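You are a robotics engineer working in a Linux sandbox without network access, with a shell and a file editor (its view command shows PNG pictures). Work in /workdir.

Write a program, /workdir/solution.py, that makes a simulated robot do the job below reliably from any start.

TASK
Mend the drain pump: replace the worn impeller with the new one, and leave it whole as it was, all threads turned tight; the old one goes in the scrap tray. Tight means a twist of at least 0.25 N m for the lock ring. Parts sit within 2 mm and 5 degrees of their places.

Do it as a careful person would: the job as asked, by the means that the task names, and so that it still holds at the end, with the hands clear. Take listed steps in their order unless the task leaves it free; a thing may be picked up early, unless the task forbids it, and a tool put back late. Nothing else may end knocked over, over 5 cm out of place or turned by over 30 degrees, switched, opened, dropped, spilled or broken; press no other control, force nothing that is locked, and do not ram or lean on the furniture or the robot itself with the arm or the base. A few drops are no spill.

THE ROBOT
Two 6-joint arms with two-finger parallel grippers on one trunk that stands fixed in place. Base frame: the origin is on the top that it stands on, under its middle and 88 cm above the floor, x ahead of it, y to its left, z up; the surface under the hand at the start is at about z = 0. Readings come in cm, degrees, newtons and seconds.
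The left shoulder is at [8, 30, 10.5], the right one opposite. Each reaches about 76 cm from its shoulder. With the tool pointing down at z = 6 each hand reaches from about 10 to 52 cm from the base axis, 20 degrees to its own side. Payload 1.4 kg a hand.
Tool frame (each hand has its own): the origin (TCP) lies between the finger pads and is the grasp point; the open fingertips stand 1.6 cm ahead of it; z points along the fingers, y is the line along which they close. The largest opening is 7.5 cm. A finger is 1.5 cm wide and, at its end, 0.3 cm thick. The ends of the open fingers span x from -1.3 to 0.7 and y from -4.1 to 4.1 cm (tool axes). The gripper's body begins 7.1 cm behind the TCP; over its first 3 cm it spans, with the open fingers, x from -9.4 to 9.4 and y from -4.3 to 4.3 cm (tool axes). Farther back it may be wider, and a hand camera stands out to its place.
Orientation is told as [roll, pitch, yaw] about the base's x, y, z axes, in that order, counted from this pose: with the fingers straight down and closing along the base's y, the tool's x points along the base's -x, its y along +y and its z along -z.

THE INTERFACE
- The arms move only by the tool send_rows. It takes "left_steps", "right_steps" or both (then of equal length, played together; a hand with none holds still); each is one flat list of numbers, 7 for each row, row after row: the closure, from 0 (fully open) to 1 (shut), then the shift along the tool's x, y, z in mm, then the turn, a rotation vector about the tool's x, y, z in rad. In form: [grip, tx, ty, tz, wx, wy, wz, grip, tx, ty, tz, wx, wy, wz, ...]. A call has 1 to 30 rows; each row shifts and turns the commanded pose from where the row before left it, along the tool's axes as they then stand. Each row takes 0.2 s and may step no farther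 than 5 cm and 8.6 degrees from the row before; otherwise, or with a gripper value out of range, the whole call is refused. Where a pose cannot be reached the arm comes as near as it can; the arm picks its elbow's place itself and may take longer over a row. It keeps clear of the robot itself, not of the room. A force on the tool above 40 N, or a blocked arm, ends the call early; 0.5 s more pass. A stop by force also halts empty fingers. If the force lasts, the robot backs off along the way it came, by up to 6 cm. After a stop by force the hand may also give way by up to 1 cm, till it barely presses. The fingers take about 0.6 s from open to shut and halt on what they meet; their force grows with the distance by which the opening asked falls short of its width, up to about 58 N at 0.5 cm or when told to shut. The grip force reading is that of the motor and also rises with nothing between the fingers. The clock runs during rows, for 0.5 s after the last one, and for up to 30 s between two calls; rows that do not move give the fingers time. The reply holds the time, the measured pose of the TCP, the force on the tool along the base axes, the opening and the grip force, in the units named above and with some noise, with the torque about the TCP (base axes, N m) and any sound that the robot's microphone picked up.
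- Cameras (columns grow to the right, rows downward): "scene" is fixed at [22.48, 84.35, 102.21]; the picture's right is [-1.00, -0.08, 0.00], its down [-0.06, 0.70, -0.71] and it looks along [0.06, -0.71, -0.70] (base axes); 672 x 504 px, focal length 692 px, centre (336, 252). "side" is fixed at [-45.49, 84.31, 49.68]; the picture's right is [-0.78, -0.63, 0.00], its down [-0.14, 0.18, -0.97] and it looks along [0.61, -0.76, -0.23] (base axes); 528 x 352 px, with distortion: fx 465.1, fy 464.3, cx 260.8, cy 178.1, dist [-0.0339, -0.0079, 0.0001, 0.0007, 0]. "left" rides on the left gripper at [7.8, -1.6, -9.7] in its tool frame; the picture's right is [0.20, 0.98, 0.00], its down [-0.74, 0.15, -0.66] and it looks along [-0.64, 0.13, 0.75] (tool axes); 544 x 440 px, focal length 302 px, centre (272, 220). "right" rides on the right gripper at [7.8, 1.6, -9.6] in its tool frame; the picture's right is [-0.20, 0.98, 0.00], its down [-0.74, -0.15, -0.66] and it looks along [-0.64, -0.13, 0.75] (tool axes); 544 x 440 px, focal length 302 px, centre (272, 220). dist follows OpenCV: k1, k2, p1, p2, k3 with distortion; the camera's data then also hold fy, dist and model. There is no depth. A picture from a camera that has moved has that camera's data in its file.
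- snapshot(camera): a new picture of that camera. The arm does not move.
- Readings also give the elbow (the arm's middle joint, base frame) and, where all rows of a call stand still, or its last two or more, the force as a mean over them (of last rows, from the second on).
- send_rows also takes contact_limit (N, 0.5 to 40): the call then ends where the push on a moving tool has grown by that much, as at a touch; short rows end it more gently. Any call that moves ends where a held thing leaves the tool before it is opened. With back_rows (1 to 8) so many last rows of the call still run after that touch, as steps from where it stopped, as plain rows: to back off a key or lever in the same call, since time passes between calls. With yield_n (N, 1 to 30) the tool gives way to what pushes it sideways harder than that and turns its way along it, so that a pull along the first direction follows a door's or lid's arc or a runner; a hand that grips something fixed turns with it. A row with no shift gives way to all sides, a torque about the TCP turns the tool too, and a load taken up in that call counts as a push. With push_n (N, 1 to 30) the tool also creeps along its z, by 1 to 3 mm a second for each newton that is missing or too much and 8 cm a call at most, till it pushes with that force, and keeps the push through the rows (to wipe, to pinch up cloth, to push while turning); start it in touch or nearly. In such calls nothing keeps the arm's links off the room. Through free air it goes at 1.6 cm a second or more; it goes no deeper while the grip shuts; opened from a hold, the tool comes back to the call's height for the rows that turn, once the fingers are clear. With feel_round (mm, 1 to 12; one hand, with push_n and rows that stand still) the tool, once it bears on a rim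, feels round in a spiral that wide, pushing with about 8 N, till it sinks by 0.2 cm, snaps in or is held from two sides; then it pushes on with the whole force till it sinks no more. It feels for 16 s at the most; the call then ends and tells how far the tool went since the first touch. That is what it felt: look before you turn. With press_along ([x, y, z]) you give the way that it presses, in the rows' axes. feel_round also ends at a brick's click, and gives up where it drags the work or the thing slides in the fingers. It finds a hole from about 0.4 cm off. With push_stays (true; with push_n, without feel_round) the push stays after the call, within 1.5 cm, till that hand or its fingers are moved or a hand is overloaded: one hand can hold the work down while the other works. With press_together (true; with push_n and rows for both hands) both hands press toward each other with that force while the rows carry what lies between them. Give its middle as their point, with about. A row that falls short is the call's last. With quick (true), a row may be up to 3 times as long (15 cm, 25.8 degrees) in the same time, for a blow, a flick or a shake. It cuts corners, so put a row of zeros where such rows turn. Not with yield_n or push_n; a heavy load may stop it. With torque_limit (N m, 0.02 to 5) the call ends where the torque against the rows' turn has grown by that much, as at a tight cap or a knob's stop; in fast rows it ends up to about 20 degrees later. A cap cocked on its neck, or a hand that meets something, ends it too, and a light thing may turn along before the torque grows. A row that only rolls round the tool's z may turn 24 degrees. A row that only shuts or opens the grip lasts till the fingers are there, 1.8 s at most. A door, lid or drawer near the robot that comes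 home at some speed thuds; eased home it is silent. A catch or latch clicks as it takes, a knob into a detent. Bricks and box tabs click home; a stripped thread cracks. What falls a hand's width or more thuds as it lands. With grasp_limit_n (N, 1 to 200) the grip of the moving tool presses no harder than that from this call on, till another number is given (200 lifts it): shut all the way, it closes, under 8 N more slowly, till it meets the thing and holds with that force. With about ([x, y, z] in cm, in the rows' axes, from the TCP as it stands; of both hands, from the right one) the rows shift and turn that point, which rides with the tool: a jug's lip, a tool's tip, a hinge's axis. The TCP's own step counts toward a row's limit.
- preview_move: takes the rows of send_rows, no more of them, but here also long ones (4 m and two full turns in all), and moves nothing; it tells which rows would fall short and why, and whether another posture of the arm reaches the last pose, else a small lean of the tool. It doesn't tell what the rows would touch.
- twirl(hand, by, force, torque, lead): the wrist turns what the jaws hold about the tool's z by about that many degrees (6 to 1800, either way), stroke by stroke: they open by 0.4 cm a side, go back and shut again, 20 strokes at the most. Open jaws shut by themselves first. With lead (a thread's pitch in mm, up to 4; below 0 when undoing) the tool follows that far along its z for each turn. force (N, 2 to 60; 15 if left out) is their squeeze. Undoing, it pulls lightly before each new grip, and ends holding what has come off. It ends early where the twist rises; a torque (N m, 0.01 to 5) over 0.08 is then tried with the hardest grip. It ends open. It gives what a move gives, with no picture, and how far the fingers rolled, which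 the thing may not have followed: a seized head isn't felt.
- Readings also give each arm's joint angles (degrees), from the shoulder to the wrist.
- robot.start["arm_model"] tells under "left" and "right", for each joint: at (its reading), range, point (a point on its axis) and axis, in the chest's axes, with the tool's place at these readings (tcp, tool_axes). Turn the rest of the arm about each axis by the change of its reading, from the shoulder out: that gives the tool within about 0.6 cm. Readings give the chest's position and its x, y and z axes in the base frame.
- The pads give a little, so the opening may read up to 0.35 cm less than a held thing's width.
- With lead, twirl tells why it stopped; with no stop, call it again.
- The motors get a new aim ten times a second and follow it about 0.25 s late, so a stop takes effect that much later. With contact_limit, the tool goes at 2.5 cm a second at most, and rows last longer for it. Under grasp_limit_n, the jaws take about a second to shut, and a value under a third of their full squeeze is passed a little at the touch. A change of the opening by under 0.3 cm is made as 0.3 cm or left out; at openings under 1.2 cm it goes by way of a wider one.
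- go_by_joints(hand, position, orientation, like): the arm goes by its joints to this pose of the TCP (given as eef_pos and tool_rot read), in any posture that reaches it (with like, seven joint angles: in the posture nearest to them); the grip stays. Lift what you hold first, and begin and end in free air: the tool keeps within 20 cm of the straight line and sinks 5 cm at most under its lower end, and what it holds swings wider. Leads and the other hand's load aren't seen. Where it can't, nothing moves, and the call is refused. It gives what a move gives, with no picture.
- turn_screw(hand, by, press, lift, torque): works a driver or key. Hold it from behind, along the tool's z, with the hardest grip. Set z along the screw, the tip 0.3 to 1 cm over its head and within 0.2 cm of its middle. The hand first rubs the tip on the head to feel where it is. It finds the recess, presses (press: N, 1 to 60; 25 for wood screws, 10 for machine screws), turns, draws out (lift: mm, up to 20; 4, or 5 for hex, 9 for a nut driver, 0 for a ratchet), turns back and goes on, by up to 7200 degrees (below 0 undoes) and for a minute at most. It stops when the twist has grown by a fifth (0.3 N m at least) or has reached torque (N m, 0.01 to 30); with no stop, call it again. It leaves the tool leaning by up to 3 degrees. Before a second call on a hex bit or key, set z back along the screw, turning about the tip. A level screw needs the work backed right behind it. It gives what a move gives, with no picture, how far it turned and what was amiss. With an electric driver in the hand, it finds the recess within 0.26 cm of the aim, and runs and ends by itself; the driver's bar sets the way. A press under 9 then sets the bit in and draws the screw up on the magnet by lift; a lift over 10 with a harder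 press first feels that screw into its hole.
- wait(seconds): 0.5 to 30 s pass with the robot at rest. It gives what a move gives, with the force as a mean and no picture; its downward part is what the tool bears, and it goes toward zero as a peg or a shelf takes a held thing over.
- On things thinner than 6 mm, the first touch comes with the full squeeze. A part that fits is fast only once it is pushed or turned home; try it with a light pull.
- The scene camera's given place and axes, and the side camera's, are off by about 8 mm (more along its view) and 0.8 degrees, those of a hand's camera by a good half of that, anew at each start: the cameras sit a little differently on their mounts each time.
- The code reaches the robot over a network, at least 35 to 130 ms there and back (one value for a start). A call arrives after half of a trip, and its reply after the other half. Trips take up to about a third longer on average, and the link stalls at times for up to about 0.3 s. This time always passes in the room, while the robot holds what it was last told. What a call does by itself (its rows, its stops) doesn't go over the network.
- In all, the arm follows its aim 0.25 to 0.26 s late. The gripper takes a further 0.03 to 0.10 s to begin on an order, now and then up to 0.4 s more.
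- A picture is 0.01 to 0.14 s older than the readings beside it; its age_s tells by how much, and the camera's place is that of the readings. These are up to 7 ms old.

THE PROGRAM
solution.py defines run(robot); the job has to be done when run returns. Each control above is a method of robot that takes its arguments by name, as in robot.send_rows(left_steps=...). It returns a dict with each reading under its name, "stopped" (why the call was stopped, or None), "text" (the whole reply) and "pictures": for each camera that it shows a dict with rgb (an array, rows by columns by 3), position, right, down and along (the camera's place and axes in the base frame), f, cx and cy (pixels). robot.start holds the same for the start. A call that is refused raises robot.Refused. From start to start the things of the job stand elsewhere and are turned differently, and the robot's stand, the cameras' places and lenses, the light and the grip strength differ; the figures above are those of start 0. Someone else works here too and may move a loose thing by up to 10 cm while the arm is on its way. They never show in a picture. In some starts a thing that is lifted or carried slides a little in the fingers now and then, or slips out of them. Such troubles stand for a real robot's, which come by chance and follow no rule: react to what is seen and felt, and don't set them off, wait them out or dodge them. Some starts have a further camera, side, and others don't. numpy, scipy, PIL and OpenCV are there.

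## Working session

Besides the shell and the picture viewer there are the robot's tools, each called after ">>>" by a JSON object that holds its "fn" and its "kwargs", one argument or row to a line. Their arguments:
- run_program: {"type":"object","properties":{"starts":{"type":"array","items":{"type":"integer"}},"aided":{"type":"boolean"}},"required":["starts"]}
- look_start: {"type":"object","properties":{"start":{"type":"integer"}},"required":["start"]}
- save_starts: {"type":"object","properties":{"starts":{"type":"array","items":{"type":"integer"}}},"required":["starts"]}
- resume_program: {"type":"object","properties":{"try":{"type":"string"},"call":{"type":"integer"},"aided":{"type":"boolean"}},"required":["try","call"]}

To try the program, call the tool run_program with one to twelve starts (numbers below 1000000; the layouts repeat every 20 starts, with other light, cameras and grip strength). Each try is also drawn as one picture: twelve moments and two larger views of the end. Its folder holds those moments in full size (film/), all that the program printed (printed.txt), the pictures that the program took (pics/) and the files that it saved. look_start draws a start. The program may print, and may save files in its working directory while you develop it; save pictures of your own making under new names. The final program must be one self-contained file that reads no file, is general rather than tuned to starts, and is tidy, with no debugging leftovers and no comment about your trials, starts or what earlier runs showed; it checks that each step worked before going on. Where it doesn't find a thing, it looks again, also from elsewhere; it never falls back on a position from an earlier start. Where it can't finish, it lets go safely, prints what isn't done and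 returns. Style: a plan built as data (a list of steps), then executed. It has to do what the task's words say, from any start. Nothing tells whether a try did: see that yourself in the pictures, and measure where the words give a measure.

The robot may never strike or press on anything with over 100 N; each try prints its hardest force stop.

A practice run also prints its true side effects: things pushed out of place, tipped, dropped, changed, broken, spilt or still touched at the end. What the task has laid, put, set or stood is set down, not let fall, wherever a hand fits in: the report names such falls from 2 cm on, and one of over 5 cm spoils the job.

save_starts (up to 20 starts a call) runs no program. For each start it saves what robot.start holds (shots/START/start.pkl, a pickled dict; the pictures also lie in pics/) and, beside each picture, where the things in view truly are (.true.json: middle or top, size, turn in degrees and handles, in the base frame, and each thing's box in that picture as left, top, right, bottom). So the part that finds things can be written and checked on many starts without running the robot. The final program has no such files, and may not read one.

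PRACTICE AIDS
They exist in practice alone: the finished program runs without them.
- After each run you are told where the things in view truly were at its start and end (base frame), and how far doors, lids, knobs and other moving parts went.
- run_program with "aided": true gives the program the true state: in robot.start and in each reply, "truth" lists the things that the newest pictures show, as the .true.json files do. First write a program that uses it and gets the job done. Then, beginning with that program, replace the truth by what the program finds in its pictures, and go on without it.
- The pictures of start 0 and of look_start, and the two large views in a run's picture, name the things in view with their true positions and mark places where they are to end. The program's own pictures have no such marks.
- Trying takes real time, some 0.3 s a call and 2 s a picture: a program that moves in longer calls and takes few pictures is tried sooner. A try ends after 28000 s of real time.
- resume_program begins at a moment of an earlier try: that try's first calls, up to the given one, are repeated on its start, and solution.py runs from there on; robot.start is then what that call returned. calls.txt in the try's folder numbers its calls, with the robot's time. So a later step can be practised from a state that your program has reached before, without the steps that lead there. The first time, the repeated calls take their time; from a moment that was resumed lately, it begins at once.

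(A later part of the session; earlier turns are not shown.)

```bash
cd /workdir && wc -l core.py && cat devcfg.json && sed -n 1,420p core.py
```

```text
1190 core.py
{"ckpt":"046_start9050/ck08_139.pkl","call":139,"script":"s_pull.py"}
"""Mend the drain pump: open it, scrap the worn impeller, fit the new one and close it tight.

The hand cameras do the measuring. Outline models of the fingers, the pump and its parts are
fitted to their pictures: the fingers tell where a camera sits, the pump where a hand truly is.
Lengths are in cm and angles in degrees; a pose is a 4 x 4 matrix.
"""
import itertools
import math
from collections import namedtuple
from contextlib import suppress
from dataclasses import dataclass
from functools import lru_cache

import cv2
import numpy as np
from numpy.linalg import inv, norm
from scipy.spatial.transform import Rotation


class Trouble(Exception):
    """A step that could not be done."""


# ---------------------------------------------------------------- geometry

def pose(rotation=np.eye(3), position=(0, 0, 0)):
    matrix = np.eye(4)
    matrix[:3, :3], matrix[:3, 3] = rotation, position
    return matrix


def shift(x=0.0, y=0.0, z=0.0):
    return pose(position=(x, y, z))


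def turn(x=0.0, y=0.0, z=0.0):
    return pose(cv2.Rodrigues(np.radians(np.array([x, y, z], float)))[0])


def turn_vector(matrix):
    return np.degrees(Rotation.from_matrix(matrix[:3, :3]).as_rotvec())


def carry(matrix, points):
    return np.asarray(points) @ matrix[:3, :3].T + matrix[:3, 3]


def lifted(matrix, height):
    return shift(z=height) @ matrix


def standing(position, heading=0.0):
    return shift(*position) @ turn(z=heading)


def slant(matrix):
    """The angle between a pose's z axis and the vertical."""
    return math.degrees(math.acos(np.clip(matrix[2, 2], -1, 1)))


def bearing(matrix):
    """The heading of a pose's x axis."""
    return math.degrees(math.atan2(matrix[1, 0], matrix[0, 0]))


def between(start, goal, share):
    spin = turn_vector(inv(start) @ goal) * share
    return pose((start @ turn(*spin))[:3, :3], start[:3, 3] + share * (goal[:3, 3] - start[:3, 3]))


def steps_between(start, goal, length, angle):
    return max(1, math.ceil(max(norm(goal[:3, 3] - start[:3, 3]) / length,
                                norm(turn_vector(inv(start) @ goal)) / angle)))


def ramp(value, low, high):
    return np.clip((value - low) / (high - low), 0, 1)


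def grid(*axes):
    return np.stack(np.meshgrid(*axes, indexing="ij"), -1).reshape(-1, len(axes))


DOWN = turn(y=180)


# ---------------------------------------------------------------- models

Piece = namedtuple("Piece", "points stuff measured", defaults=(True,))


@dataclass(eq=False)
class Part:
    """A part of the pump. Its frame has the origin in the middle of its foot and z up."""

    name: str
    pieces: list
    radius: float
    height: float
    seat: float  # height of its foot in the whole pump
    entry: float  # height of its foot where, coming down, it first meets the pump
    pinch: float  # height above its foot at which the fingers take it
    width: float  # its width there
    opening: float  # how far the fingers open for it


def lathe(*profile):
    """Points on a solid of revolution, from (radius, height) pairs."""
    angle = np.radians(np.arange(0, 360, 7.5))
    return np.vstack([np.c_[r * np.cos(angle), r * np.sin(angle), np.full(len(angle), z)] for r, z in profile])


def slab(half_x, half_y, corner, *profile):
    """Points on a box with round corners, from (inset, height) pairs."""
    angle = np.radians(np.arange(7.5, 360, 15))
    across = np.c_[np.cos(angle), np.sin(angle)]
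    middles = np.sign(across) * [half_x - corner, half_y - corner]
    return np.vstack([np.c_[middles + (corner - inset) * across, np.full(len(angle), z)] for inset, z in profile])


def spout(radius, start, end):
    return carry(shift(z=8.87) @ turn(x=90), lathe((radius, start), (radius, end)))


def placed(pieces, matrix, measured=True):
    return [Piece(carry(matrix, p.points), p.stuff, p.measured and measured) for p in pieces]


def fingers(gap):
    """The fingers and the gripper's body in the tool frame."""
    sections = [(1.6, -0.6, 0.58, 0.61, 0.01, 0.01, 0.29),
                (-1.0, -2.81, 1.05, 0.6, 0.05, 0.11, 0.73),
                (-5.5, -5.5, 0.5, 0.63, 0.25, 0.36, 2.59)]
    pieces = []
    for side in (-1, 1):
        cuts = [np.array([[far, gap / 2 + far_y, z], [near, gap / 2 + near_y, z],
                          [back, gap / 2 + thick, z], [0.6 * far, gap / 2 + thick, z]]) * [1, side, 1]
                for z, far, near, back, far_y, near_y, thick in sections]
        pieces += [Piece(np.vstack(pair), "dark") for pair in zip(cuts, cuts[1:])]
    return pieces + [Piece(grid((-4, 1.2), (-7, 7), (-5, -8)), "dark", False)]


def impeller(name, stuff):
    pieces = [Piece(lathe((1.725, 0), (1.725, 0.25)), stuff),
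              Piece(lathe((0.6, 0.25), (0.6, 2.4)), stuff),
              Piece(lathe((0.6, 2.4), (0.6, 3.35), (0.48, 3.5)), stuff)]
    return Part(name, pieces, radius=1.7, height=3.5, seat=8.5, entry=10.9, pinch=2.7, width=1.2, opening=2.3)


WORN = impeller("worn impeller", "brown")
NEW = impeller("new impeller", "white")
TRAP = Part("coin trap",
            [Piece(lathe((1.85, 0), (1.85, 0.6)), "blue", False),
             Piece(lathe((2.36, 0.6), (2.36, 0.9)), "blue"),
             Piece(lathe((1.16, 0.9), (1.16, 2.45), (1.0, 2.6)), "blue")],
            radius=2.35, height=2.6, seat=10.3, entry=10.9, pinch=2.05, width=2.3, opening=4.2)
COVER = Part("inlet cover",
             [Piece(lathe((2.35, 0), (2.35, 0.3)), "white"),
              Piece(lathe((1.64, 0.3), (1.64, 3.3), (1.5, 3.6)), "white"),
              Piece(lathe((1.26, 3.6)), "bore")],
             radius=2.35, height=3.6, seat=11.2, entry=12.9, pinch=2.0, width=3.2, opening=5.0)
RING = Part("lock ring", [Piece(lathe((2.88, 0), (2.95, 2.0)), "yellow")],
            radius=2.95, height=2.0, seat=10.0, entry=14.8, pinch=1.2, width=5.85, opening=7.5)
PITCH, THREAD = 0.3, 0.6
SHADED_MOUTH = [Piece(grid((0.1, 2.2), (-2, 2), (3.3, 3.6)), "dark", False)]  # of the cover, in the hand's shadow
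TUBE_ABOVE_RING = [Piece(lathe((1.64, 1.4), (1.64, 3.3), (1.5, 3.6)), "white"), COVER.pieces[2]]

RIM = 10.9
BOARD_TOP, BOARD_X, BOARD_Y = 0.9, (-12.5, 14.5), (-30.0, 30.0)
PUMP = [Piece(slab(5.5, 7.0, 0.25, (0.15, 0.95), (0, 1.1), (0, 2.2), (0.15, 2.4)), "plate"),
        Piece(grid((-2, 2), (2.5, 5.7), (2.6, 6.2)), "coil", False),
        Piece(grid((-2.6, 2.6), (-3.1, 3.1), (2.1, 6.3)), "dark", False),
        Piece(spout(0.75, 2.0, 5.63), "dark"),
        Piece(spout(0.84, 4.94, 5.23), "dark"),
        Piece(lathe((2.45, 7.9), (2.45, 10.85)), "dark")]
PUMP_BOXES = [((-6.4, -7.9, 0), (6.4, 7.9, 2.4)), ((-2.7, -3.2, 0), (2.7, 6.7, 6.4)),
              ((-0.9, -5.7, 8), (0.9, 0, 9.7)), ((-2.6, -2.6, 0), (2.6, 2.6, 14.8))]
TRAY = [Piece(slab(4.25, 5.5, 0.9, (0.2, 0), (0, 0.3), (0, 2.2)), "red")]
TRAY_FLOOR = 0.4


def likeness(colour, stuff, present=False):
    """How much colours look like a material, from 0 to 1. If it is `present` among them, they tell its tint."""
    red, green, blue = np.moveaxis(colour, -1, 0)
    light = np.maximum(np.maximum(red, green), blue) + 0.02
    warm = (red - blue) / light
    if stuff == "dark":
        return ramp(light, 0.48, 0.3) * ramp(abs(red - blue), 0.17, 0.1)
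    if stuff == "bore":
        return ramp(light, 0.7, 0.3)
    if stuff == "plate":
        return ramp(warm, 0.06, -0.15) * ramp(light, 0.1, 0.2)
    if stuff == "yellow":
        return ramp((green - blue) / light, 0.2, 0.6) * ramp(green / light, 0.6, 0.72)
    if stuff == "white":  # in glare all colours pale, so there a little warmth counts for more
        warm = warm * (1 + 2.2 * np.maximum(light - 0.7, 0))
        tint = np.percentile(np.r_[0, warm[(light > 0.3) & (warm > -0.1)]], 10) if present else 0.06
        return ramp(abs(warm - np.clip(tint, 0.03, 0.27)), 0.3, 0.03) * ramp(light, 0.2, 0.36)
    if stuff == "blue":
        return ramp(warm, -0.12, -0.35) * ramp((blue - green) / light, 0.1, 0.22) * ramp(light, 0.08, 0.16)
    if stuff == "red":
        return ramp((red - green) / light, 0.3, 0.55)
    return (ramp(warm, 0.12, 0.28) * ramp((red - green) / light, 0.45, 0.3)
            * ramp(light, 0.1, 0.2) * ramp(light, 0.72, 0.5))


# ---------------------------------------------------------------- seeing

Fit = namedtuple("Fit", "pose support share")


class View:
    """One picture, with the means to find and fit outline models in it (all in the camera's frame)."""

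    def __init__(self, picture, gains=1.0):
        self.rgb = (np.asarray(picture["rgb"]) / 255 * gains).astype(np.float32)
        self.size = np.array(self.rgb.shape[1::-1])
        self.focal, self.centre = picture["f"], np.array([picture["cx"], picture["cy"]]) - 0.5
        axes = np.array([picture["right"], picture["down"], picture["along"]]).T
        self.camera = pose(Rotation.from_matrix(axes).as_matrix(), picture["position"])
        self.maps = {}

    def pixels(self, points):
        return self.centre + self.focal * points[..., :2] / np.maximum(points[..., 2:], 0.5)

    def paint(self, pieces):
        """Which piece shows at each pixel (later ones lie in front), and each piece's hull."""
        shown, hulls = np.full(self.rgb.shape[:2], -1, np.int16), []
        for number, piece in enumerate(pieces):
            pixels = np.clip(self.pixels(piece.points), -2000, 2000)
            hull = cv2.convexHull(pixels.astype(np.float32), returnPoints=False)[:, 0]
            cv2.fillConvexPoly(shown, np.round(pixels[hull] * 16).astype(np.int32), number, shift=4)
            hulls.append(hull)
        return shown, hulls

    def colours(self, pieces, before=()):
        """The colours of the pixels that lie well inside the pieces' outline."""
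        shown = self.paint([*pieces, *before])[0]
        return self.rgb[cv2.erode(((shown >= 0) & (shown < len(pieces))).astype(np.uint8), np.ones((9, 9))) > 0]

    def outline(self, pieces):
        """Points along the visible outlines, their outward normals in the picture, and their materials."""
        shown, hulls = self.paint(pieces)
        stuffs = np.array([piece.stuff for piece in pieces] + [""])
        found = [(np.zeros((0, 3)), np.zeros((0, 2)), stuffs[:0])]
        for number, (piece, hull) in enumerate(zip(pieces, hulls)):
            if not piece.measured or piece.points[:, 2].min() < 1.0:
                continue
            first, second = piece.points[hull], piece.points[np.roll(hull, -1)]
            edge = self.pixels(second) - self.pixels(first)
            length = norm(edge, axis=1) + 1e-9
            run = np.r_[0, np.cumsum(length)]
            stations = np.arange(0, run[-1], 3.0)
            index = np.searchsorted(run, stations, "right") - 1
            points = first[index] + ((stations - run[index]) / length[index])[:, None] * (second - first)[index]
            normals = edge[index, ::-1] * [1, -1] / length[index, None]
            pixels = self.pixels(points)
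            keep = np.flatnonzero(((pixels > 5) & (pixels < self.size - 6)).all(1))
            inner, outer = (shown[tuple(np.round(pixels[keep] + d * normals[keep]).astype(int).T[::-1])]
                            for d in (-2, 3))
            keep = keep[(inner == number) & (outer < number) & (stuffs[outer] != piece.stuff)]
            if piece.stuff == "bore":  # its far edge is lost in the hand's shadow
                keep = keep[normals[keep, 1] < 0]
            found.append((points[keep], normals[keep], np.full(len(keep), piece.stuff)))
        return [np.concatenate(column) for column in zip(*found)]

    def edges(self, pixels, normals, stuffs, reach):
        """How far along each normal its material truly ends, and how clear that edge is."""
        offsets = np.arange(-reach - 4, reach + 4.01, 0.5)
        along = (pixels[:, None] + offsets[:, None] * normals[:, None]).astype(np.float32)
        sideways = (normals[:, None, ::-1] * [1, -1]).astype(np.float32)
        colours = sum(cv2.remap(self.rgb, along + d * sideways, None, cv2.INTER_LINEAR,
                                borderMode=cv2.BORDER_REPLICATE) for d in (-1, 0, 1)) / 3
        total = np.zeros(colours.shape[:2])
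        for stuff in set(stuffs):
            total[stuffs == stuff] = np.cumsum(likeness(colours[stuffs == stuff], stuff, present=True), 1)
        contrast = (2 * total[:, 7:-9] - total[:, 1:-15] - total[:, 13:-3]) / 6
        best, row = np.argmax(contrast - 0.3 * (offsets[8:-8] / reach) ** 2, 1), np.arange(len(pixels))
        near = colours[row[:, None], best[:, None] + np.arange(2, 15)]
        slope = np.einsum("nkc,nc->nk", near[:, :-2] - near[:, 2:], near[:, :3].mean(1) - near[:, -3:].mean(1))
        slope = np.maximum(slope - 0.4 * slope.max(1, keepdims=True), 0) + 1e-9
        fine = slope @ np.arange(-2.5, 2.6, 0.5) / slope.sum(1)
        return offsets[8:-8][best] + fine, ramp(contrast[row, best], 0.12, 0.35)

    def fit(self, pieces, guess, spread, pivot=0.0, behind=(), before=(), reach=10):
        """The pose near `guess` that lays the pieces' outlines on the picture's edges.

        `spread` is the guess's uncertainty along and about its own axes, at height `pivot`.
        """
        prior, change, current = np.asarray(spread, float) ** -2, np.zeros(6), guess
        for window in np.round(np.geomspace(reach, 2.5, 6) * 2) / 2:
            points, normals, stuffs = self.outline([*behind, *placed(pieces, current), *before])
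            if len(points) < 8:
                return Fit(guess, 0, 0.0)
            misses, trust = self.edges(self.pixels(points), normals, stuffs, window)
            slopes = self.focal / points[:, 2:] * np.c_[normals, -(normals * points[:, :2]).sum(1) / points[:, 2]]
            arms = points - carry(current, [0, 0, pivot])
            rates = np.c_[slopes @ guess[:3, :3], np.radians(np.cross(arms, slopes)) @ guess[:3, :3]]
            step = np.zeros(6)
            for scale in np.geomspace(window / 2, max(window / 6, 0.6), 5):
                weight = trust / (1 + ((misses - rates @ step) / scale) ** 2) ** 2 / 1.5
                step = np.linalg.solve(rates.T @ (weight[:, None] * rates) + np.diag(prior),
                                       rates.T @ (weight * misses) - prior * change)
            change += step
            current = guess @ shift(*change[:3] + [0, 0, pivot]) @ turn(*change[3:]) @ shift(z=-pivot)
        support = float(trust[abs(misses - rates @ step) < 1.2].sum())
        return Fit(current, support, support / len(points))

    def scan(self, pieces, guess, offsets, before=()):
        """The best of the poses `guess` moved by `offsets`, by the contrast across the outline, with its score."""
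        points, normals, stuffs = self.outline(placed(pieces, guess))
        if len(points) < 15:
            return guess, 0.0
        hidden, score = self.paint(before)[0] >= 0, np.zeros(len(offsets))
        for stuff in set(stuffs):
            if stuff not in self.maps:
                self.maps[stuff] = cv2.GaussianBlur(likeness(self.rgb, stuff), (0, 0), 1.5)
            image = np.where(hidden, np.float32("nan"), self.maps[stuff])
            pixels = self.pixels(points[stuffs == stuff] + offsets[:, None])
            inner, outer = (cv2.remap(image, (pixels + d * normals[stuffs == stuff]).astype(np.float32), None,
                                      cv2.INTER_NEAREST, borderValue=math.nan) for d in (-3, 4))
            score += np.nansum(inner - outer, 1)
        best = np.argmax(score)
        return shift(*offsets[best]) @ guess, score[best] / max(len(points), 40)

    def search(self, pieces, frame, guesses, spread, span=2.5, pivot=0.0, behind=(), before=(), tries=3):
        """Fits, best first, from the likeliest places within `span` of the guesses, which are given in `frame`."""
        offsets = grid(*[np.linspace(-span, span, 19)] * 2) @ frame[:3, :2].T
        scans = sorted((self.scan(pieces, frame @ guess, offsets, before) for guess in guesses), key=lambda s: -s[1])
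        fits = [self.fit(pieces, start, spread, pivot, behind, before, reach=12) for start, _ in scans[:tries]]
        return sorted(fits, key=lambda fit: -fit.support * fit.share)


# ---------------------------------------------------------------- moving

JOINTS = [0, 1, 3, 4, 5, 6]
GIVE = np.array([0.41, 0.41, 0.41, 3.3, 3.3, 3.3])  # degrees by which a joint yields, per N and cm of lever per degree
FULL_GAP = 7.5
FINGER_COLOUR = np.array([1.0, 0.91, 0.81])


class Linkage:
    """An arm's kinematics."""

    def __init__(self, start, side):
        model, chest = start["arm_model"][side], np.array(start["chest position"])
        self.home = np.array(model["at"], float)[JOINTS]
        self.low, self.high = np.array(model["range"], float)[JOINTS].T
        self.low[1], self.high[2] = -34.0, 145.5  # folded further, the arm would meet itself
        self.low[2] = 15.0  # stretched further, it is hard to steer
        self.points, axes = np.array(model["point"])[JOINTS] + chest, np.array(model["axis"])[JOINTS]
        self.axes = axes / norm(axes, axis=1, keepdims=True)
        self.tool = pose(Rotation.from_matrix(np.array(model["tool_axes"]).T).as_matrix(), model["tcp"] + chest)

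    def chain(self, angles):
        """The tool's pose, and its rates of shift and turn for each joint."""
        frame, axes, points = np.eye(4), [], []
        for axis, point, angle in zip(self.axes, self.points, angles - self.home):
            axes.append(frame[:3, :3] @ axis)
            points.append(carry(frame, point))
            rotation = turn(*axis * angle)[:3, :3]
            frame = frame @ pose(rotation, point - rotation @ point)
        frame = frame @ self.tool
        return frame, np.c_[np.radians(np.cross(axes, frame[:3, 3] - points)), axes].T

    def solve(self, goal, angles):
        """Joint angles for a pose, or None."""
        for _ in range(30):
            frame, rates = self.chain(angles)
            miss = np.r_[goal[:3, 3] - frame[:3, 3], turn_vector(goal @ inv(frame))]
            if abs(miss).max() < 1e-3:
                return angles
            step = np.linalg.solve(rates.T @ rates + 1e-6 * np.eye(6), rates.T @ miss)
            angles = angles + step * min(1, 20 / abs(step).max())
        return None


class Friction:
    """How far the joints trail their aims: for each an offset and a dead band, learnt by a Kalman filter."""

    def __init__(self):
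        self.state = np.c_[np.zeros(6), [0.3, 1.05, 0.95, 0.85, 0.6, 0.7]]
        self.doubt = np.tile(np.diag([0.0, 0.2 ** 2]), (6, 1, 1))
        self.restart()

    def restart(self):
        self.state[:, 0] = [0.0, -0.15, 0.0, -0.15, 0.0, 0.0]
        self.doubt = self.doubt * np.diag([0, 1]) + np.diag([0.4 ** 2, 0])

    @staticmethod
    def terms(way, angles):
        """What the offset and the band count for. The shoulder's band grows with its load as the arm stretches."""
        return np.c_[np.ones(6), way * [1, 1 + 0.016 * (angles[1] - 10), 1, 1, 1, 1]]

    def lag(self, way, angles):
        return (self.state * self.terms(way, angles)).sum(1)

    def learn(self, way, angles, lag, moved):
        """Learns from the joints that moved, and from those that stuck though they should have."""
        self.doubt = self.doubt + np.diag([0.06 ** 2, 0.015 ** 2])
        terms, surprise = self.terms(way, angles), np.clip(lag - self.lag(way, angles), -0.8, 0.8)
        telling = (abs(way) == 1) & (moved | (surprise * way > 0.2))
        shared = np.einsum("jab,jb->ja", self.doubt, terms)
        gain = shared * (telling / ((shared * terms).sum(1) + 0.22 ** 2))[:, None]
        self.state += gain * surprise[:, None]
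        self.doubt -= gain[:, :, None] * shared[:, None, :]


class Arm:
    """An arm that moves to true poses, allowing for its joints' friction and its readings' errors."""

    def __init__(self, robot, side):
        self.robot, self.side, self.links = robot, side, Linkage(robot.start, side)
        self.bias, self.offset, self.angles = np.zeros(6), np.zeros(3), self.links.home
        self.opening, self.squeeze, self.calibrated, self.friction = FULL_GAP, 20, False, Friction()
        self.command = self.take(robot.start)
        self.mount = inv(View(robot.start["pictures"][side]).camera) @ self.command
        self.base, self.gains = self.links.points[0, :2], np.ones(3)
        self.inward = 1 if side == "right" else -1
        self.held = self.grasp = None
```

```bash
cd /workdir && sed -n 420,800p core.py
```

```text
        self.held = self.grasp = None
        self.resting = True

    def take(self, reply):
        """Notes a reply's readings and returns the pose as read."""
        rotation = Rotation.from_euler("xyz", reply[self.side + "_tool_rot"], degrees=True).as_matrix()
        read = pose(rotation, reply[self.side + "_eef_pos"]) @ DOWN
        self.angles = self.links.solve(read, self.angles)
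        self.gap, self.force = reply[self.side + "_finger_gap"], np.array(reply[self.side + "_ft_force"])
        self.torque, self.text = np.array(reply[self.side + "_torque"]), reply.get("text", "")
        return read

    @property
    def tool(self):
        return shift(*self.offset) @ self.links.chain(self.angles + self.bias)[0]

    @property
    def eye(self):
        """The world as the hand's camera has it."""
        return self.mount @ inv(self.tool)

    @property
    def load(self):
        return self.tool @ self.grasp

    def correct(self, true):
        """Takes on a measured tool pose as errors of the wrist's joints and a shift."""
        for _ in range(3):
            frame, rates = self.links.chain(self.angles + self.bias)
            self.bias[3:] += np.linalg.solve(rates[3:, 3:], turn_vector(true @ inv(frame)))
        self.offset += true[:3, 3] - self.tool[:3, 3]

    def heading(self, position):
        x, y = position[:2] - self.base
        return math.degrees(math.atan2(y, x))

    def angles_for(self, goal, near):
        angles = self.links.solve(shift(*-self.offset) @ goal, near + self.bias)
        return None if angles is None else angles - self.bias

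    def reaches(self, *goals, margin=3.0):
        solutions = [self.angles_for(goal, self.links.home) for goal in goals]
        return all(angles is not None and np.all((angles > self.links.low + margin)
                                                 & (angles < self.links.high - margin)) for angles in solutions)

    def aloft(self, tool, height):
        """The pose raised to a height, leaning back as little as the arm needs to get there."""
        raised = lifted(tool, max(0.0, height - tool[2, 3]))
        frame = standing(raised[:3, 3], self.heading(raised[:3, 3]))
        for lean in np.arange(0, 45, 2.5):
            leaning = frame @ turn(y=-lean) @ inv(frame) @ raised
            if self.reaches(leaning, margin=1.0):
                return leaning
        return raised

    def lookout(self, heading, tilt, reach=22.0):
        """A pose above the table, `heading` round from straight ahead toward the robot's middle."""
        return standing((*self.base, 16 + 0.25 * tilt), self.inward * heading) @ shift(reach) @ turn(y=-tilt) @ DOWN

    def send(self, rows, **options):
        """Plays rows and tells whether they were stopped."""
        closure = float(np.clip(1 - self.opening / FULL_GAP, 0, 1))
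        for first in range(0, len(rows), 30):
            steps = [float(value) for row in rows[first:first + 30] for value in (closure, *row)]
            reply = self.robot.send_rows(**{self.side + "_steps": steps}, grasp_limit_n=self.squeeze, **options)
            read, stopped = self.take(reply), reply["stopped"] or "out of reach" in reply["text"]
            if stopped:
                self.command = read
                self.friction.restart()
            if self.held and ("left the tool" in self.text or self.gap < self.held.width - 0.6):
                part, self.held = self.held, None
                raise Trouble(f"the {part.name} slipped from the fingers")
            if stopped:
                return True
        return False

    def row_to(self, goal):
        """The row that takes the commanded pose to `goal`. The robot leaves out minute steps, so these wait."""
        change = inv(self.command) @ goal
        move, spin = np.round(10 * change[:3, 3], 1), np.round(np.radians(turn_vector(change)), 3)
        move *= abs(move) > 0.25
        self.command = self.command @ shift(*move / 10) @ turn(*np.degrees(spin))
        return np.r_[move, spin]

    def follow(self, path, rest=2, touching=False, **options):
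        """Moves through joint angles, leading each joint by its dead band, which moves in free air refine."""
        rows, lead, first, last = [], np.zeros(6), self.angles, self.angles
        for angles in path:
            lead, last = np.clip(lead + (angles - last) / 0.12, -1, 1), angles
            aim = np.clip(angles + self.friction.lag(lead, angles), self.links.low, self.links.high)
            start, goal = self.command, self.links.chain(aim)[0]
            count = steps_between(start, goal, 4.5, 8.0)
            for step in range(count):
                rows.append(self.row_to(between(start, goal, (step + 1) / count)))
        stopped = self.send(rows + [np.zeros(6)] * rest, **options)
        if rest and not touching and not stopped:
            lag = self.links.solve(self.command, aim) - self.angles
            self.friction.learn(lead, self.angles, lag, moved=abs(self.angles - first) > 0.2)
        return stopped

    def go(self, *goals, pace=2.5, spin=5.0, **options):
        """Moves the tool along straight lines through the poses."""
        if not self.reaches(goals[-1], margin=-1.5):
            raise Trouble(f"a pose is out of the {self.side} arm's reach")
        path, here = [self.angles], self.tool
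        for goal in goals:
            count = steps_between(here, goal, pace, spin)
            for share in np.arange(1, count + 1) / count:
                if goal is goals[-1]:
                    share = (share + math.sin(share * math.pi / 2)) / 2
                path.append(self.angles_for(between(here, goal, share), path[-1]))
                if path[-1] is None:
                    raise Trouble(f"the {self.side} arm cannot reach a pose on its way")
            here = goal
        return self.follow(path[1:], **options)

    def bring(self, *places, **options):
        """Moves the held part through the poses."""
        return self.go(*[place @ inv(self.grasp) for place in places], **options)

    def bear_down(self, angles, force):
        """Pushes straight down, aiming each joint as far beyond `angles` as the force will bend it back."""
        give = -self.links.chain(angles + self.bias)[1][2] * force * GIVE
        return self.follow([angles + give], rest=3, touching=True)

    def relax(self):
        """Stops pressing: aims at where the arm is."""
        self.follow([self.angles], rest=0)

    def grip(self, opening, squeeze=None):
        self.opening, self.squeeze = opening, squeeze or self.squeeze
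        self.send([np.zeros(6)] * 3)

    def look(self):
        return View(self.robot.snapshot(camera=self.side)["pictures"][self.side], self.gains)

    def blinkers(self, load=True):
        """What the gripper and its load hide from the camera."""
        held = placed(self.held.pieces, self.grasp) if self.held and load else []
        return placed(held + fingers(self.gap), self.mount, measured=False)

    def calibrate(self):
        """Finds from the open fingers how the camera sits on the hand, and what colour cast it has."""
        view = self.look()
        offsets = grid(*[np.linspace(-1.6, 1.6, 33)] * 2, np.linspace(-2.7, 2.7, 19))
        start, _ = view.scan(fingers(self.gap), self.mount, offsets)
        fit = view.fit(fingers(self.gap), start, [0.3, 0.3, 0.4, 0.25, 0.25, 0.25], pivot=1.0, reach=12)
        fit = view.fit(fingers(self.gap), fit.pose, [0.3, 0.3, 0.4, 0.1, 0.1, 0.1], pivot=1.0, reach=5)
        self.calibrated = fit.share > 0.5
        if self.calibrated:
            self.mount = fit.pose
            gains = (FINGER_COLOUR / view.colours(placed(fingers(self.gap)[:4], self.mount)).mean(0)) ** 0.7
            self.gains = gains / gains.mean()


# ---------------------------------------------------------------- the job

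TRIES = 5
NUDGES = (0.0, 0.0, 0.2, -0.2, 0.0)  # how far beyond the pump's axis each try aims; a picture tells depth least well
PINCH_DEPTH = 0.9
BENT_ELBOW = 45.0
TWIST_AIM, TWIST_LEAST = 0.95, 0.75  # N m as read; the joints' friction and the rubbing cover take a part of it
RESTS = {"right": -20.0, "left": 35.0}  # how far to the left of the pump an idle hand waits
STROKE = (35.0, 145.0)  # headings of the hand, from the pump's x axis, between which the fingers miss the spout
STROKE_RISE = PITCH * (STROKE[1] - STROKE[0]) / 360


def holding(part, tilt):
    """The tool's pose in the frame of a part that it holds, leaning back by `tilt`."""
    return shift(z=part.pinch) @ turn(y=-tilt) @ DOWN @ shift(z=-PINCH_DEPTH)


def centred(grasp):
    """A part's pose in the tool frame, once the closing fingers have drawn it to their middle and squared it up."""
    return shift(grasp[0, 3], 0, grasp[2, 3]) @ turn(y=math.degrees(math.atan2(grasp[0, 2], grasp[2, 2])))


@lru_cache(maxsize=None)
def hand_points(gap, swing):
    """Points on the fingers, gripper, camera and wrist motor in the tool frame, with the hand rolled by `swing`."""
    def box(low, high):
        return grid(*[np.linspace(a, b, 7) for a, b in zip(low, high)])

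    share = np.linspace(0, 1, 4)[:, None, None]
    points = [(p.points[:4] + share * (p.points[4:] - p.points[:4])).reshape(-1, 3) for p in fingers(gap)[:4]]
    side = max(4.5, gap / 2 + 2.7)
    motor = carry(shift(-4.4) @ turn(z=swing), box((-11.1, -3.5, -21), (3.4, 3.5, -13)))
    return np.vstack([*points, box((-9.4, -side, -10), (0.8, side, -5.5)), box((7, -3, -12), (10.5, 3, -8.5)), motor])


class Job:
    """What is known of the scene, and the steps of the work. Each step can be taken up again where it failed."""

    def __init__(self, robot):
        self.right, self.left = Arm(robot, "right"), Arm(robot, "left")
        self.pump = self.tray = self.tight_height = None
        self.stack = {part: part.seat for part in (WORN, TRAP, COVER, RING)}  # what is on the pump, and how high
        self.places = {}  # what stands about, and where
        self.setbacks = 0  # how often the present step has run into trouble

    # ---- keeping clear

    def other(self, arm):
        return self.left if arm is self.right else self.right

    def room(self, arm, points, but):
        """The least distance from the points to the other arm, the things about and the bounds of the board."""
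        boxes = [(self.pump, low, high) for low, high in PUMP_BOXES]
        boxes += [(shift(*each.base), (-5.5, -5.5, 0), (5.5, 5.5, 25)) for each in (self.right, self.left)]
        boxes.append((self.pump @ shift(y=RESTS[self.other(arm).side]), (-40, -8, 12), (20, 8, 60)))
        if self.tray is not None and but is not WORN:
            boxes.append((self.tray, (-4.25, -5.5, 0), (4.25, 5.5, 2.2)))
        boxes += [(place, (-p.radius, -p.radius, 0), (p.radius, p.radius, p.height))
                  for p, place in self.places.items() if p is not but]
        x, y, z = carry(inv(self.pump), points).T
        distances = [(BOARD_X[1] + 2.5 + 0.45 * z - x).min(), (BOARD_Y[1] + 2 - abs(y)).min()]
        for frame, low, high in boxes:
            local = carry(inv(frame), points)
            distances.append(norm(local - np.clip(local, low, high), axis=1).min())
        return min(distances)

    def travel(self, arm, goal):
        """Goes up, across and down to a pose, high enough for the hand and its load to pass over the pump."""
        arm.resting = True
        if not self.other(arm).resting:
            self.withdraw(self.other(arm))
        arm.resting = False
        tops = [height + part.height for part, height in self.stack.items()]
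        if arm.held:
            height = max([RIM] + tops) + 1.8 + arm.grasp[2, 3]
        else:
            height = max([COVER.seat + COVER.height] + tops) + 3.3
        if arm.go(arm.aloft(arm.tool, height), arm.aloft(goal, height), goal, rest=3):
            raise Trouble(f"the {arm.side} arm was stopped on its way")

    def withdraw(self, arm):
        aside = arm.inward * (self.pump[1, 3] + RESTS[arm.side] - arm.base[1])
        self.travel(arm, arm.lookout(np.clip(math.degrees(aside / 20), 0, 25), 15, reach=20))
        arm.resting = True

    def part_room(self, arm, part, position):
        return self.room(arm, position + lathe((part.radius, 0.5)), but=part)

    def hand_room(self, arm, part, place, hold):
        swing = round(bearing(place) - arm.heading(place[:3, 3]))
        return self.room(arm, carry(place @ hold, hand_points(part.opening, swing)), but=part)

    def approaches(self, arm, part, position, hold, least):
        """The ways for a hand to get at a part with room to spare, as a rating and the part's pose, turned to suit."""
        for swing in range(-90, 91, 30):
            place = standing(position, arm.heading(position) + swing)
            room = self.hand_room(arm, part, place, hold)
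            if room > least:
                yield min(room, 2.5) - abs(swing) / 100, place

    def parking_spot(self, arm, part):
        """A free place on the board, handy for the arm and well within its reach."""
        spots = grid(np.arange(BOARD_X[0] + 3.5, BOARD_X[1] - 3), np.arange(-24, 25), [BOARD_TOP])
        hold, rated = self.hold(arm, part), []
        for position in carry(self.pump, spots):
            free = self.part_room(arm, part, position)
            way = norm(position - self.pump[:3, 3]) + norm(position[:2] - arm.base)
            if free > 1.0:
                rated += [(min(rating, free) - way / 25, place)
                          for rating, place in self.approaches(arm, part, position, hold, least=0.8)]
        for _, place in sorted(rated, key=lambda entry: -entry[0]):
            if arm.reaches(place @ hold, margin=7.0):
                return place
        raise Trouble(f"there is no room for the {part.name}")

    def best_grasp(self, part):
        """The arm, the part's pose and the hold with which a standing part is best picked up."""
        position, rated = self.places[part][:3, 3], []
        for (rank, arm), lean in itertools.product(enumerate(self.arms_for(part)), (0, 10, -10, -20)):
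            hold = self.hold(arm, part, lean)
            rated += [(min(rating, 1.2) + rating / 100 - 0.6 * rank - abs(lean - 3) / 12, arm, place, hold)
                      for rating, place in self.approaches(arm, part, position, hold, least=0.0)]
        for _, arm, place, hold in sorted(rated, key=lambda entry: -entry[0]):
            if arm.reaches(place @ hold):
                return arm, place, hold
        raise Trouble(f"no hand gets at the {part.name}")

    def over_pump(self, arm, height):
        return standing((*self.pump[:2, 3], height), arm.heading(self.pump[:3, 3]))

    def hold(self, arm, part, lean=0.0):
        """How the hand takes a part: leaning back as far as it must to lift it over the pump, and `lean` more."""
        for tilt in np.arange(10.0, 46.0, 2.5):
            goal = self.over_pump(arm, part.entry + 2.2) @ holding(part, tilt)
            if arm.reaches(goal) and arm.angles_for(goal, arm.links.home)[2] > BENT_ELBOW:
                return holding(part, tilt + lean)
        raise Trouble(f"the {arm.side} hand does not reach over the pump")

    # ---- looking

    def pump_pieces(self):
        if not self.stack:
            return PUMP
        part, height = list(self.stack.items())[-1]
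        pieces = PUMP + placed(part.pieces, shift(z=height), measured=part in (TRAP, COVER) or height == RING.seat)
        return pieces + placed(TUBE_ABOVE_RING, shift(z=COVER.seat)) if part is RING else pieces

    def survey(self, arm, *lookout):
        """A picture of the table from one of the hand's lookouts."""
        arm.opening = 0.0 if arm.held else FULL_GAP
        self.travel(arm, arm.lookout(*lookout))
        if not arm.calibrated:
            arm.calibrate()
        return arm.look()

    def sight_pump(self, arm, view=None):
        """Measures from the pump's outline where the hand truly is."""
        view, pieces, before = view or arm.look(), self.pump_pieces(), arm.blinkers()
        fit = Fit(None, 0, 0)
        if arm.bias.any():
            fit = view.fit(pieces, arm.eye @ self.pump, [0.4, 0.4, 0.4, 0.7, 0.7, 0.7], pivot=11, before=before)
        if fit.share < 0.65:
            near = [self.pump @ shift(x, y) for x, y in grid((-5, 0, 5), (-5, 0, 5))]
            fit = max(fit, *view.search(pieces, arm.eye, near, [1, 1, 1.5, 3, 3, 3], pivot=11, before=before),
                      key=lambda f: f.support)
        if fit.share < 0.4 or fit.support < 50:
            raise Trouble("the pump is not where it was")
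        arm.correct(self.pump @ inv(fit.pose) @ arm.mount)
        return view

    def sight_load(self, arm, view):
        """Measures how the held part sits between the fingers."""
        part, before = arm.held, arm.blinkers(load=False)
        if part is COVER:
            before += placed(SHADED_MOUTH, arm.mount @ arm.grasp)
        fit = view.fit(part.pieces, arm.mount @ arm.grasp, [0.2, 0.03, 0.2, 0.7, 1.5, 0.01], part.pinch, before=before)
        if fit.share < 0.55:
            slid = [arm.grasp @ shift(x, 0, z + part.pinch) @ turn(y=lean) @ shift(z=-part.pinch)
                    for x, z, lean in grid((-0.4, 0, 0.4), (-0.6, 0, 0.4), (-20, -10, 0, 10, 20))]
            other = view.search(part.pieces, arm.mount, slid, [0.3, 0.03, 0.3, 0.7, 6, 0.01], span=0.05,
                                pivot=part.pinch, before=before, tries=5)[0]
            fit = other if other.support > 1.25 * fit.support else fit
        if fit.share > 0.45:
            arm.grasp = inv(arm.mount) @ fit.pose
        return fit

    def sight_seated(self, arm, part, view, least=0.4):
        """The pose of a part that is on the pump, or None."""
        pieces, before = part.pieces, arm.blinkers()
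        if part in (WORN, NEW):  # only the stem shows well, and it looks larger against the dark housing
            pieces = placed(pieces[:2], np.eye(4), measured=False) + placed(pieces[2:], np.diag([1.11, 1.11, 1.025, 1]))
        if part is RING:
            before = placed(TUBE_ABOVE_RING, arm.eye @ lifted(self.pump, COVER.seat), measured=False) + before
        fits = [view.fit(pieces, arm.eye @ lifted(self.pump, height), [0.07, 0.07, 0.5, 2, 2, 0.01],
                         pivot=part.height / 2, before=before)
                for height in np.arange(part.seat, part.seat + 2.2, 0.5)]
        fit = max(fits, key=lambda f: f.support)
        return inv(arm.eye) @ fit.pose if fit.share > least else None

    def sight_loose(self, arm, part, view, guesses, least=0.5):
        """The pose of a part that stands near one of the guesses, and not where another one does, or None."""
        before = placed(PUMP[1:], arm.eye @ self.pump, measured=False) + arm.blinkers()
        for fit in view.search(part.pieces, arm.eye, guesses, [1, 1, 0.4, 1.5, 1.5, 0.01], pivot=part.pinch,
                               before=before):
            place = inv(arm.eye) @ fit.pose
            taken = any(norm((place - spot)[:2, 3]) < part.radius + other.radius - 1.5
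                        for other, spot in self.places.items() if other is not part)
            if fit.share > least and fit.support > 14 and abs(place[2, 3] - guesses[0][2, 3]) < 2 and not taken:
                return place
        return None

    def sight_tray(self, arm, view, spots):
        """Tells whether the tray stands near one of the spots, and notes where."""
        guesses = [spot @ turn(z=yaw) for spot in spots for yaw in (-60, -30, 0, 30, 60, 90)]
        fit = view.search(TRAY, arm.eye, guesses, [2, 2, 0.3, 0.7, 0.7, 15], before=arm.blinkers())[0]
        if fit.share < 0.55 or fit.support < 50:
            return False
        self.tray = inv(arm.eye) @ fit.pose
        return True

    def board_grid(self):
        spots = grid(np.arange(BOARD_X[0] + 1, BOARD_X[1] + 2, 5), np.arange(BOARD_Y[0], BOARD_Y[1] + 1, 5))
        return [self.pump @ shift(x, y, BOARD_TOP) for x, y in spots]

    def find_pump(self):
        arm = self.right
```

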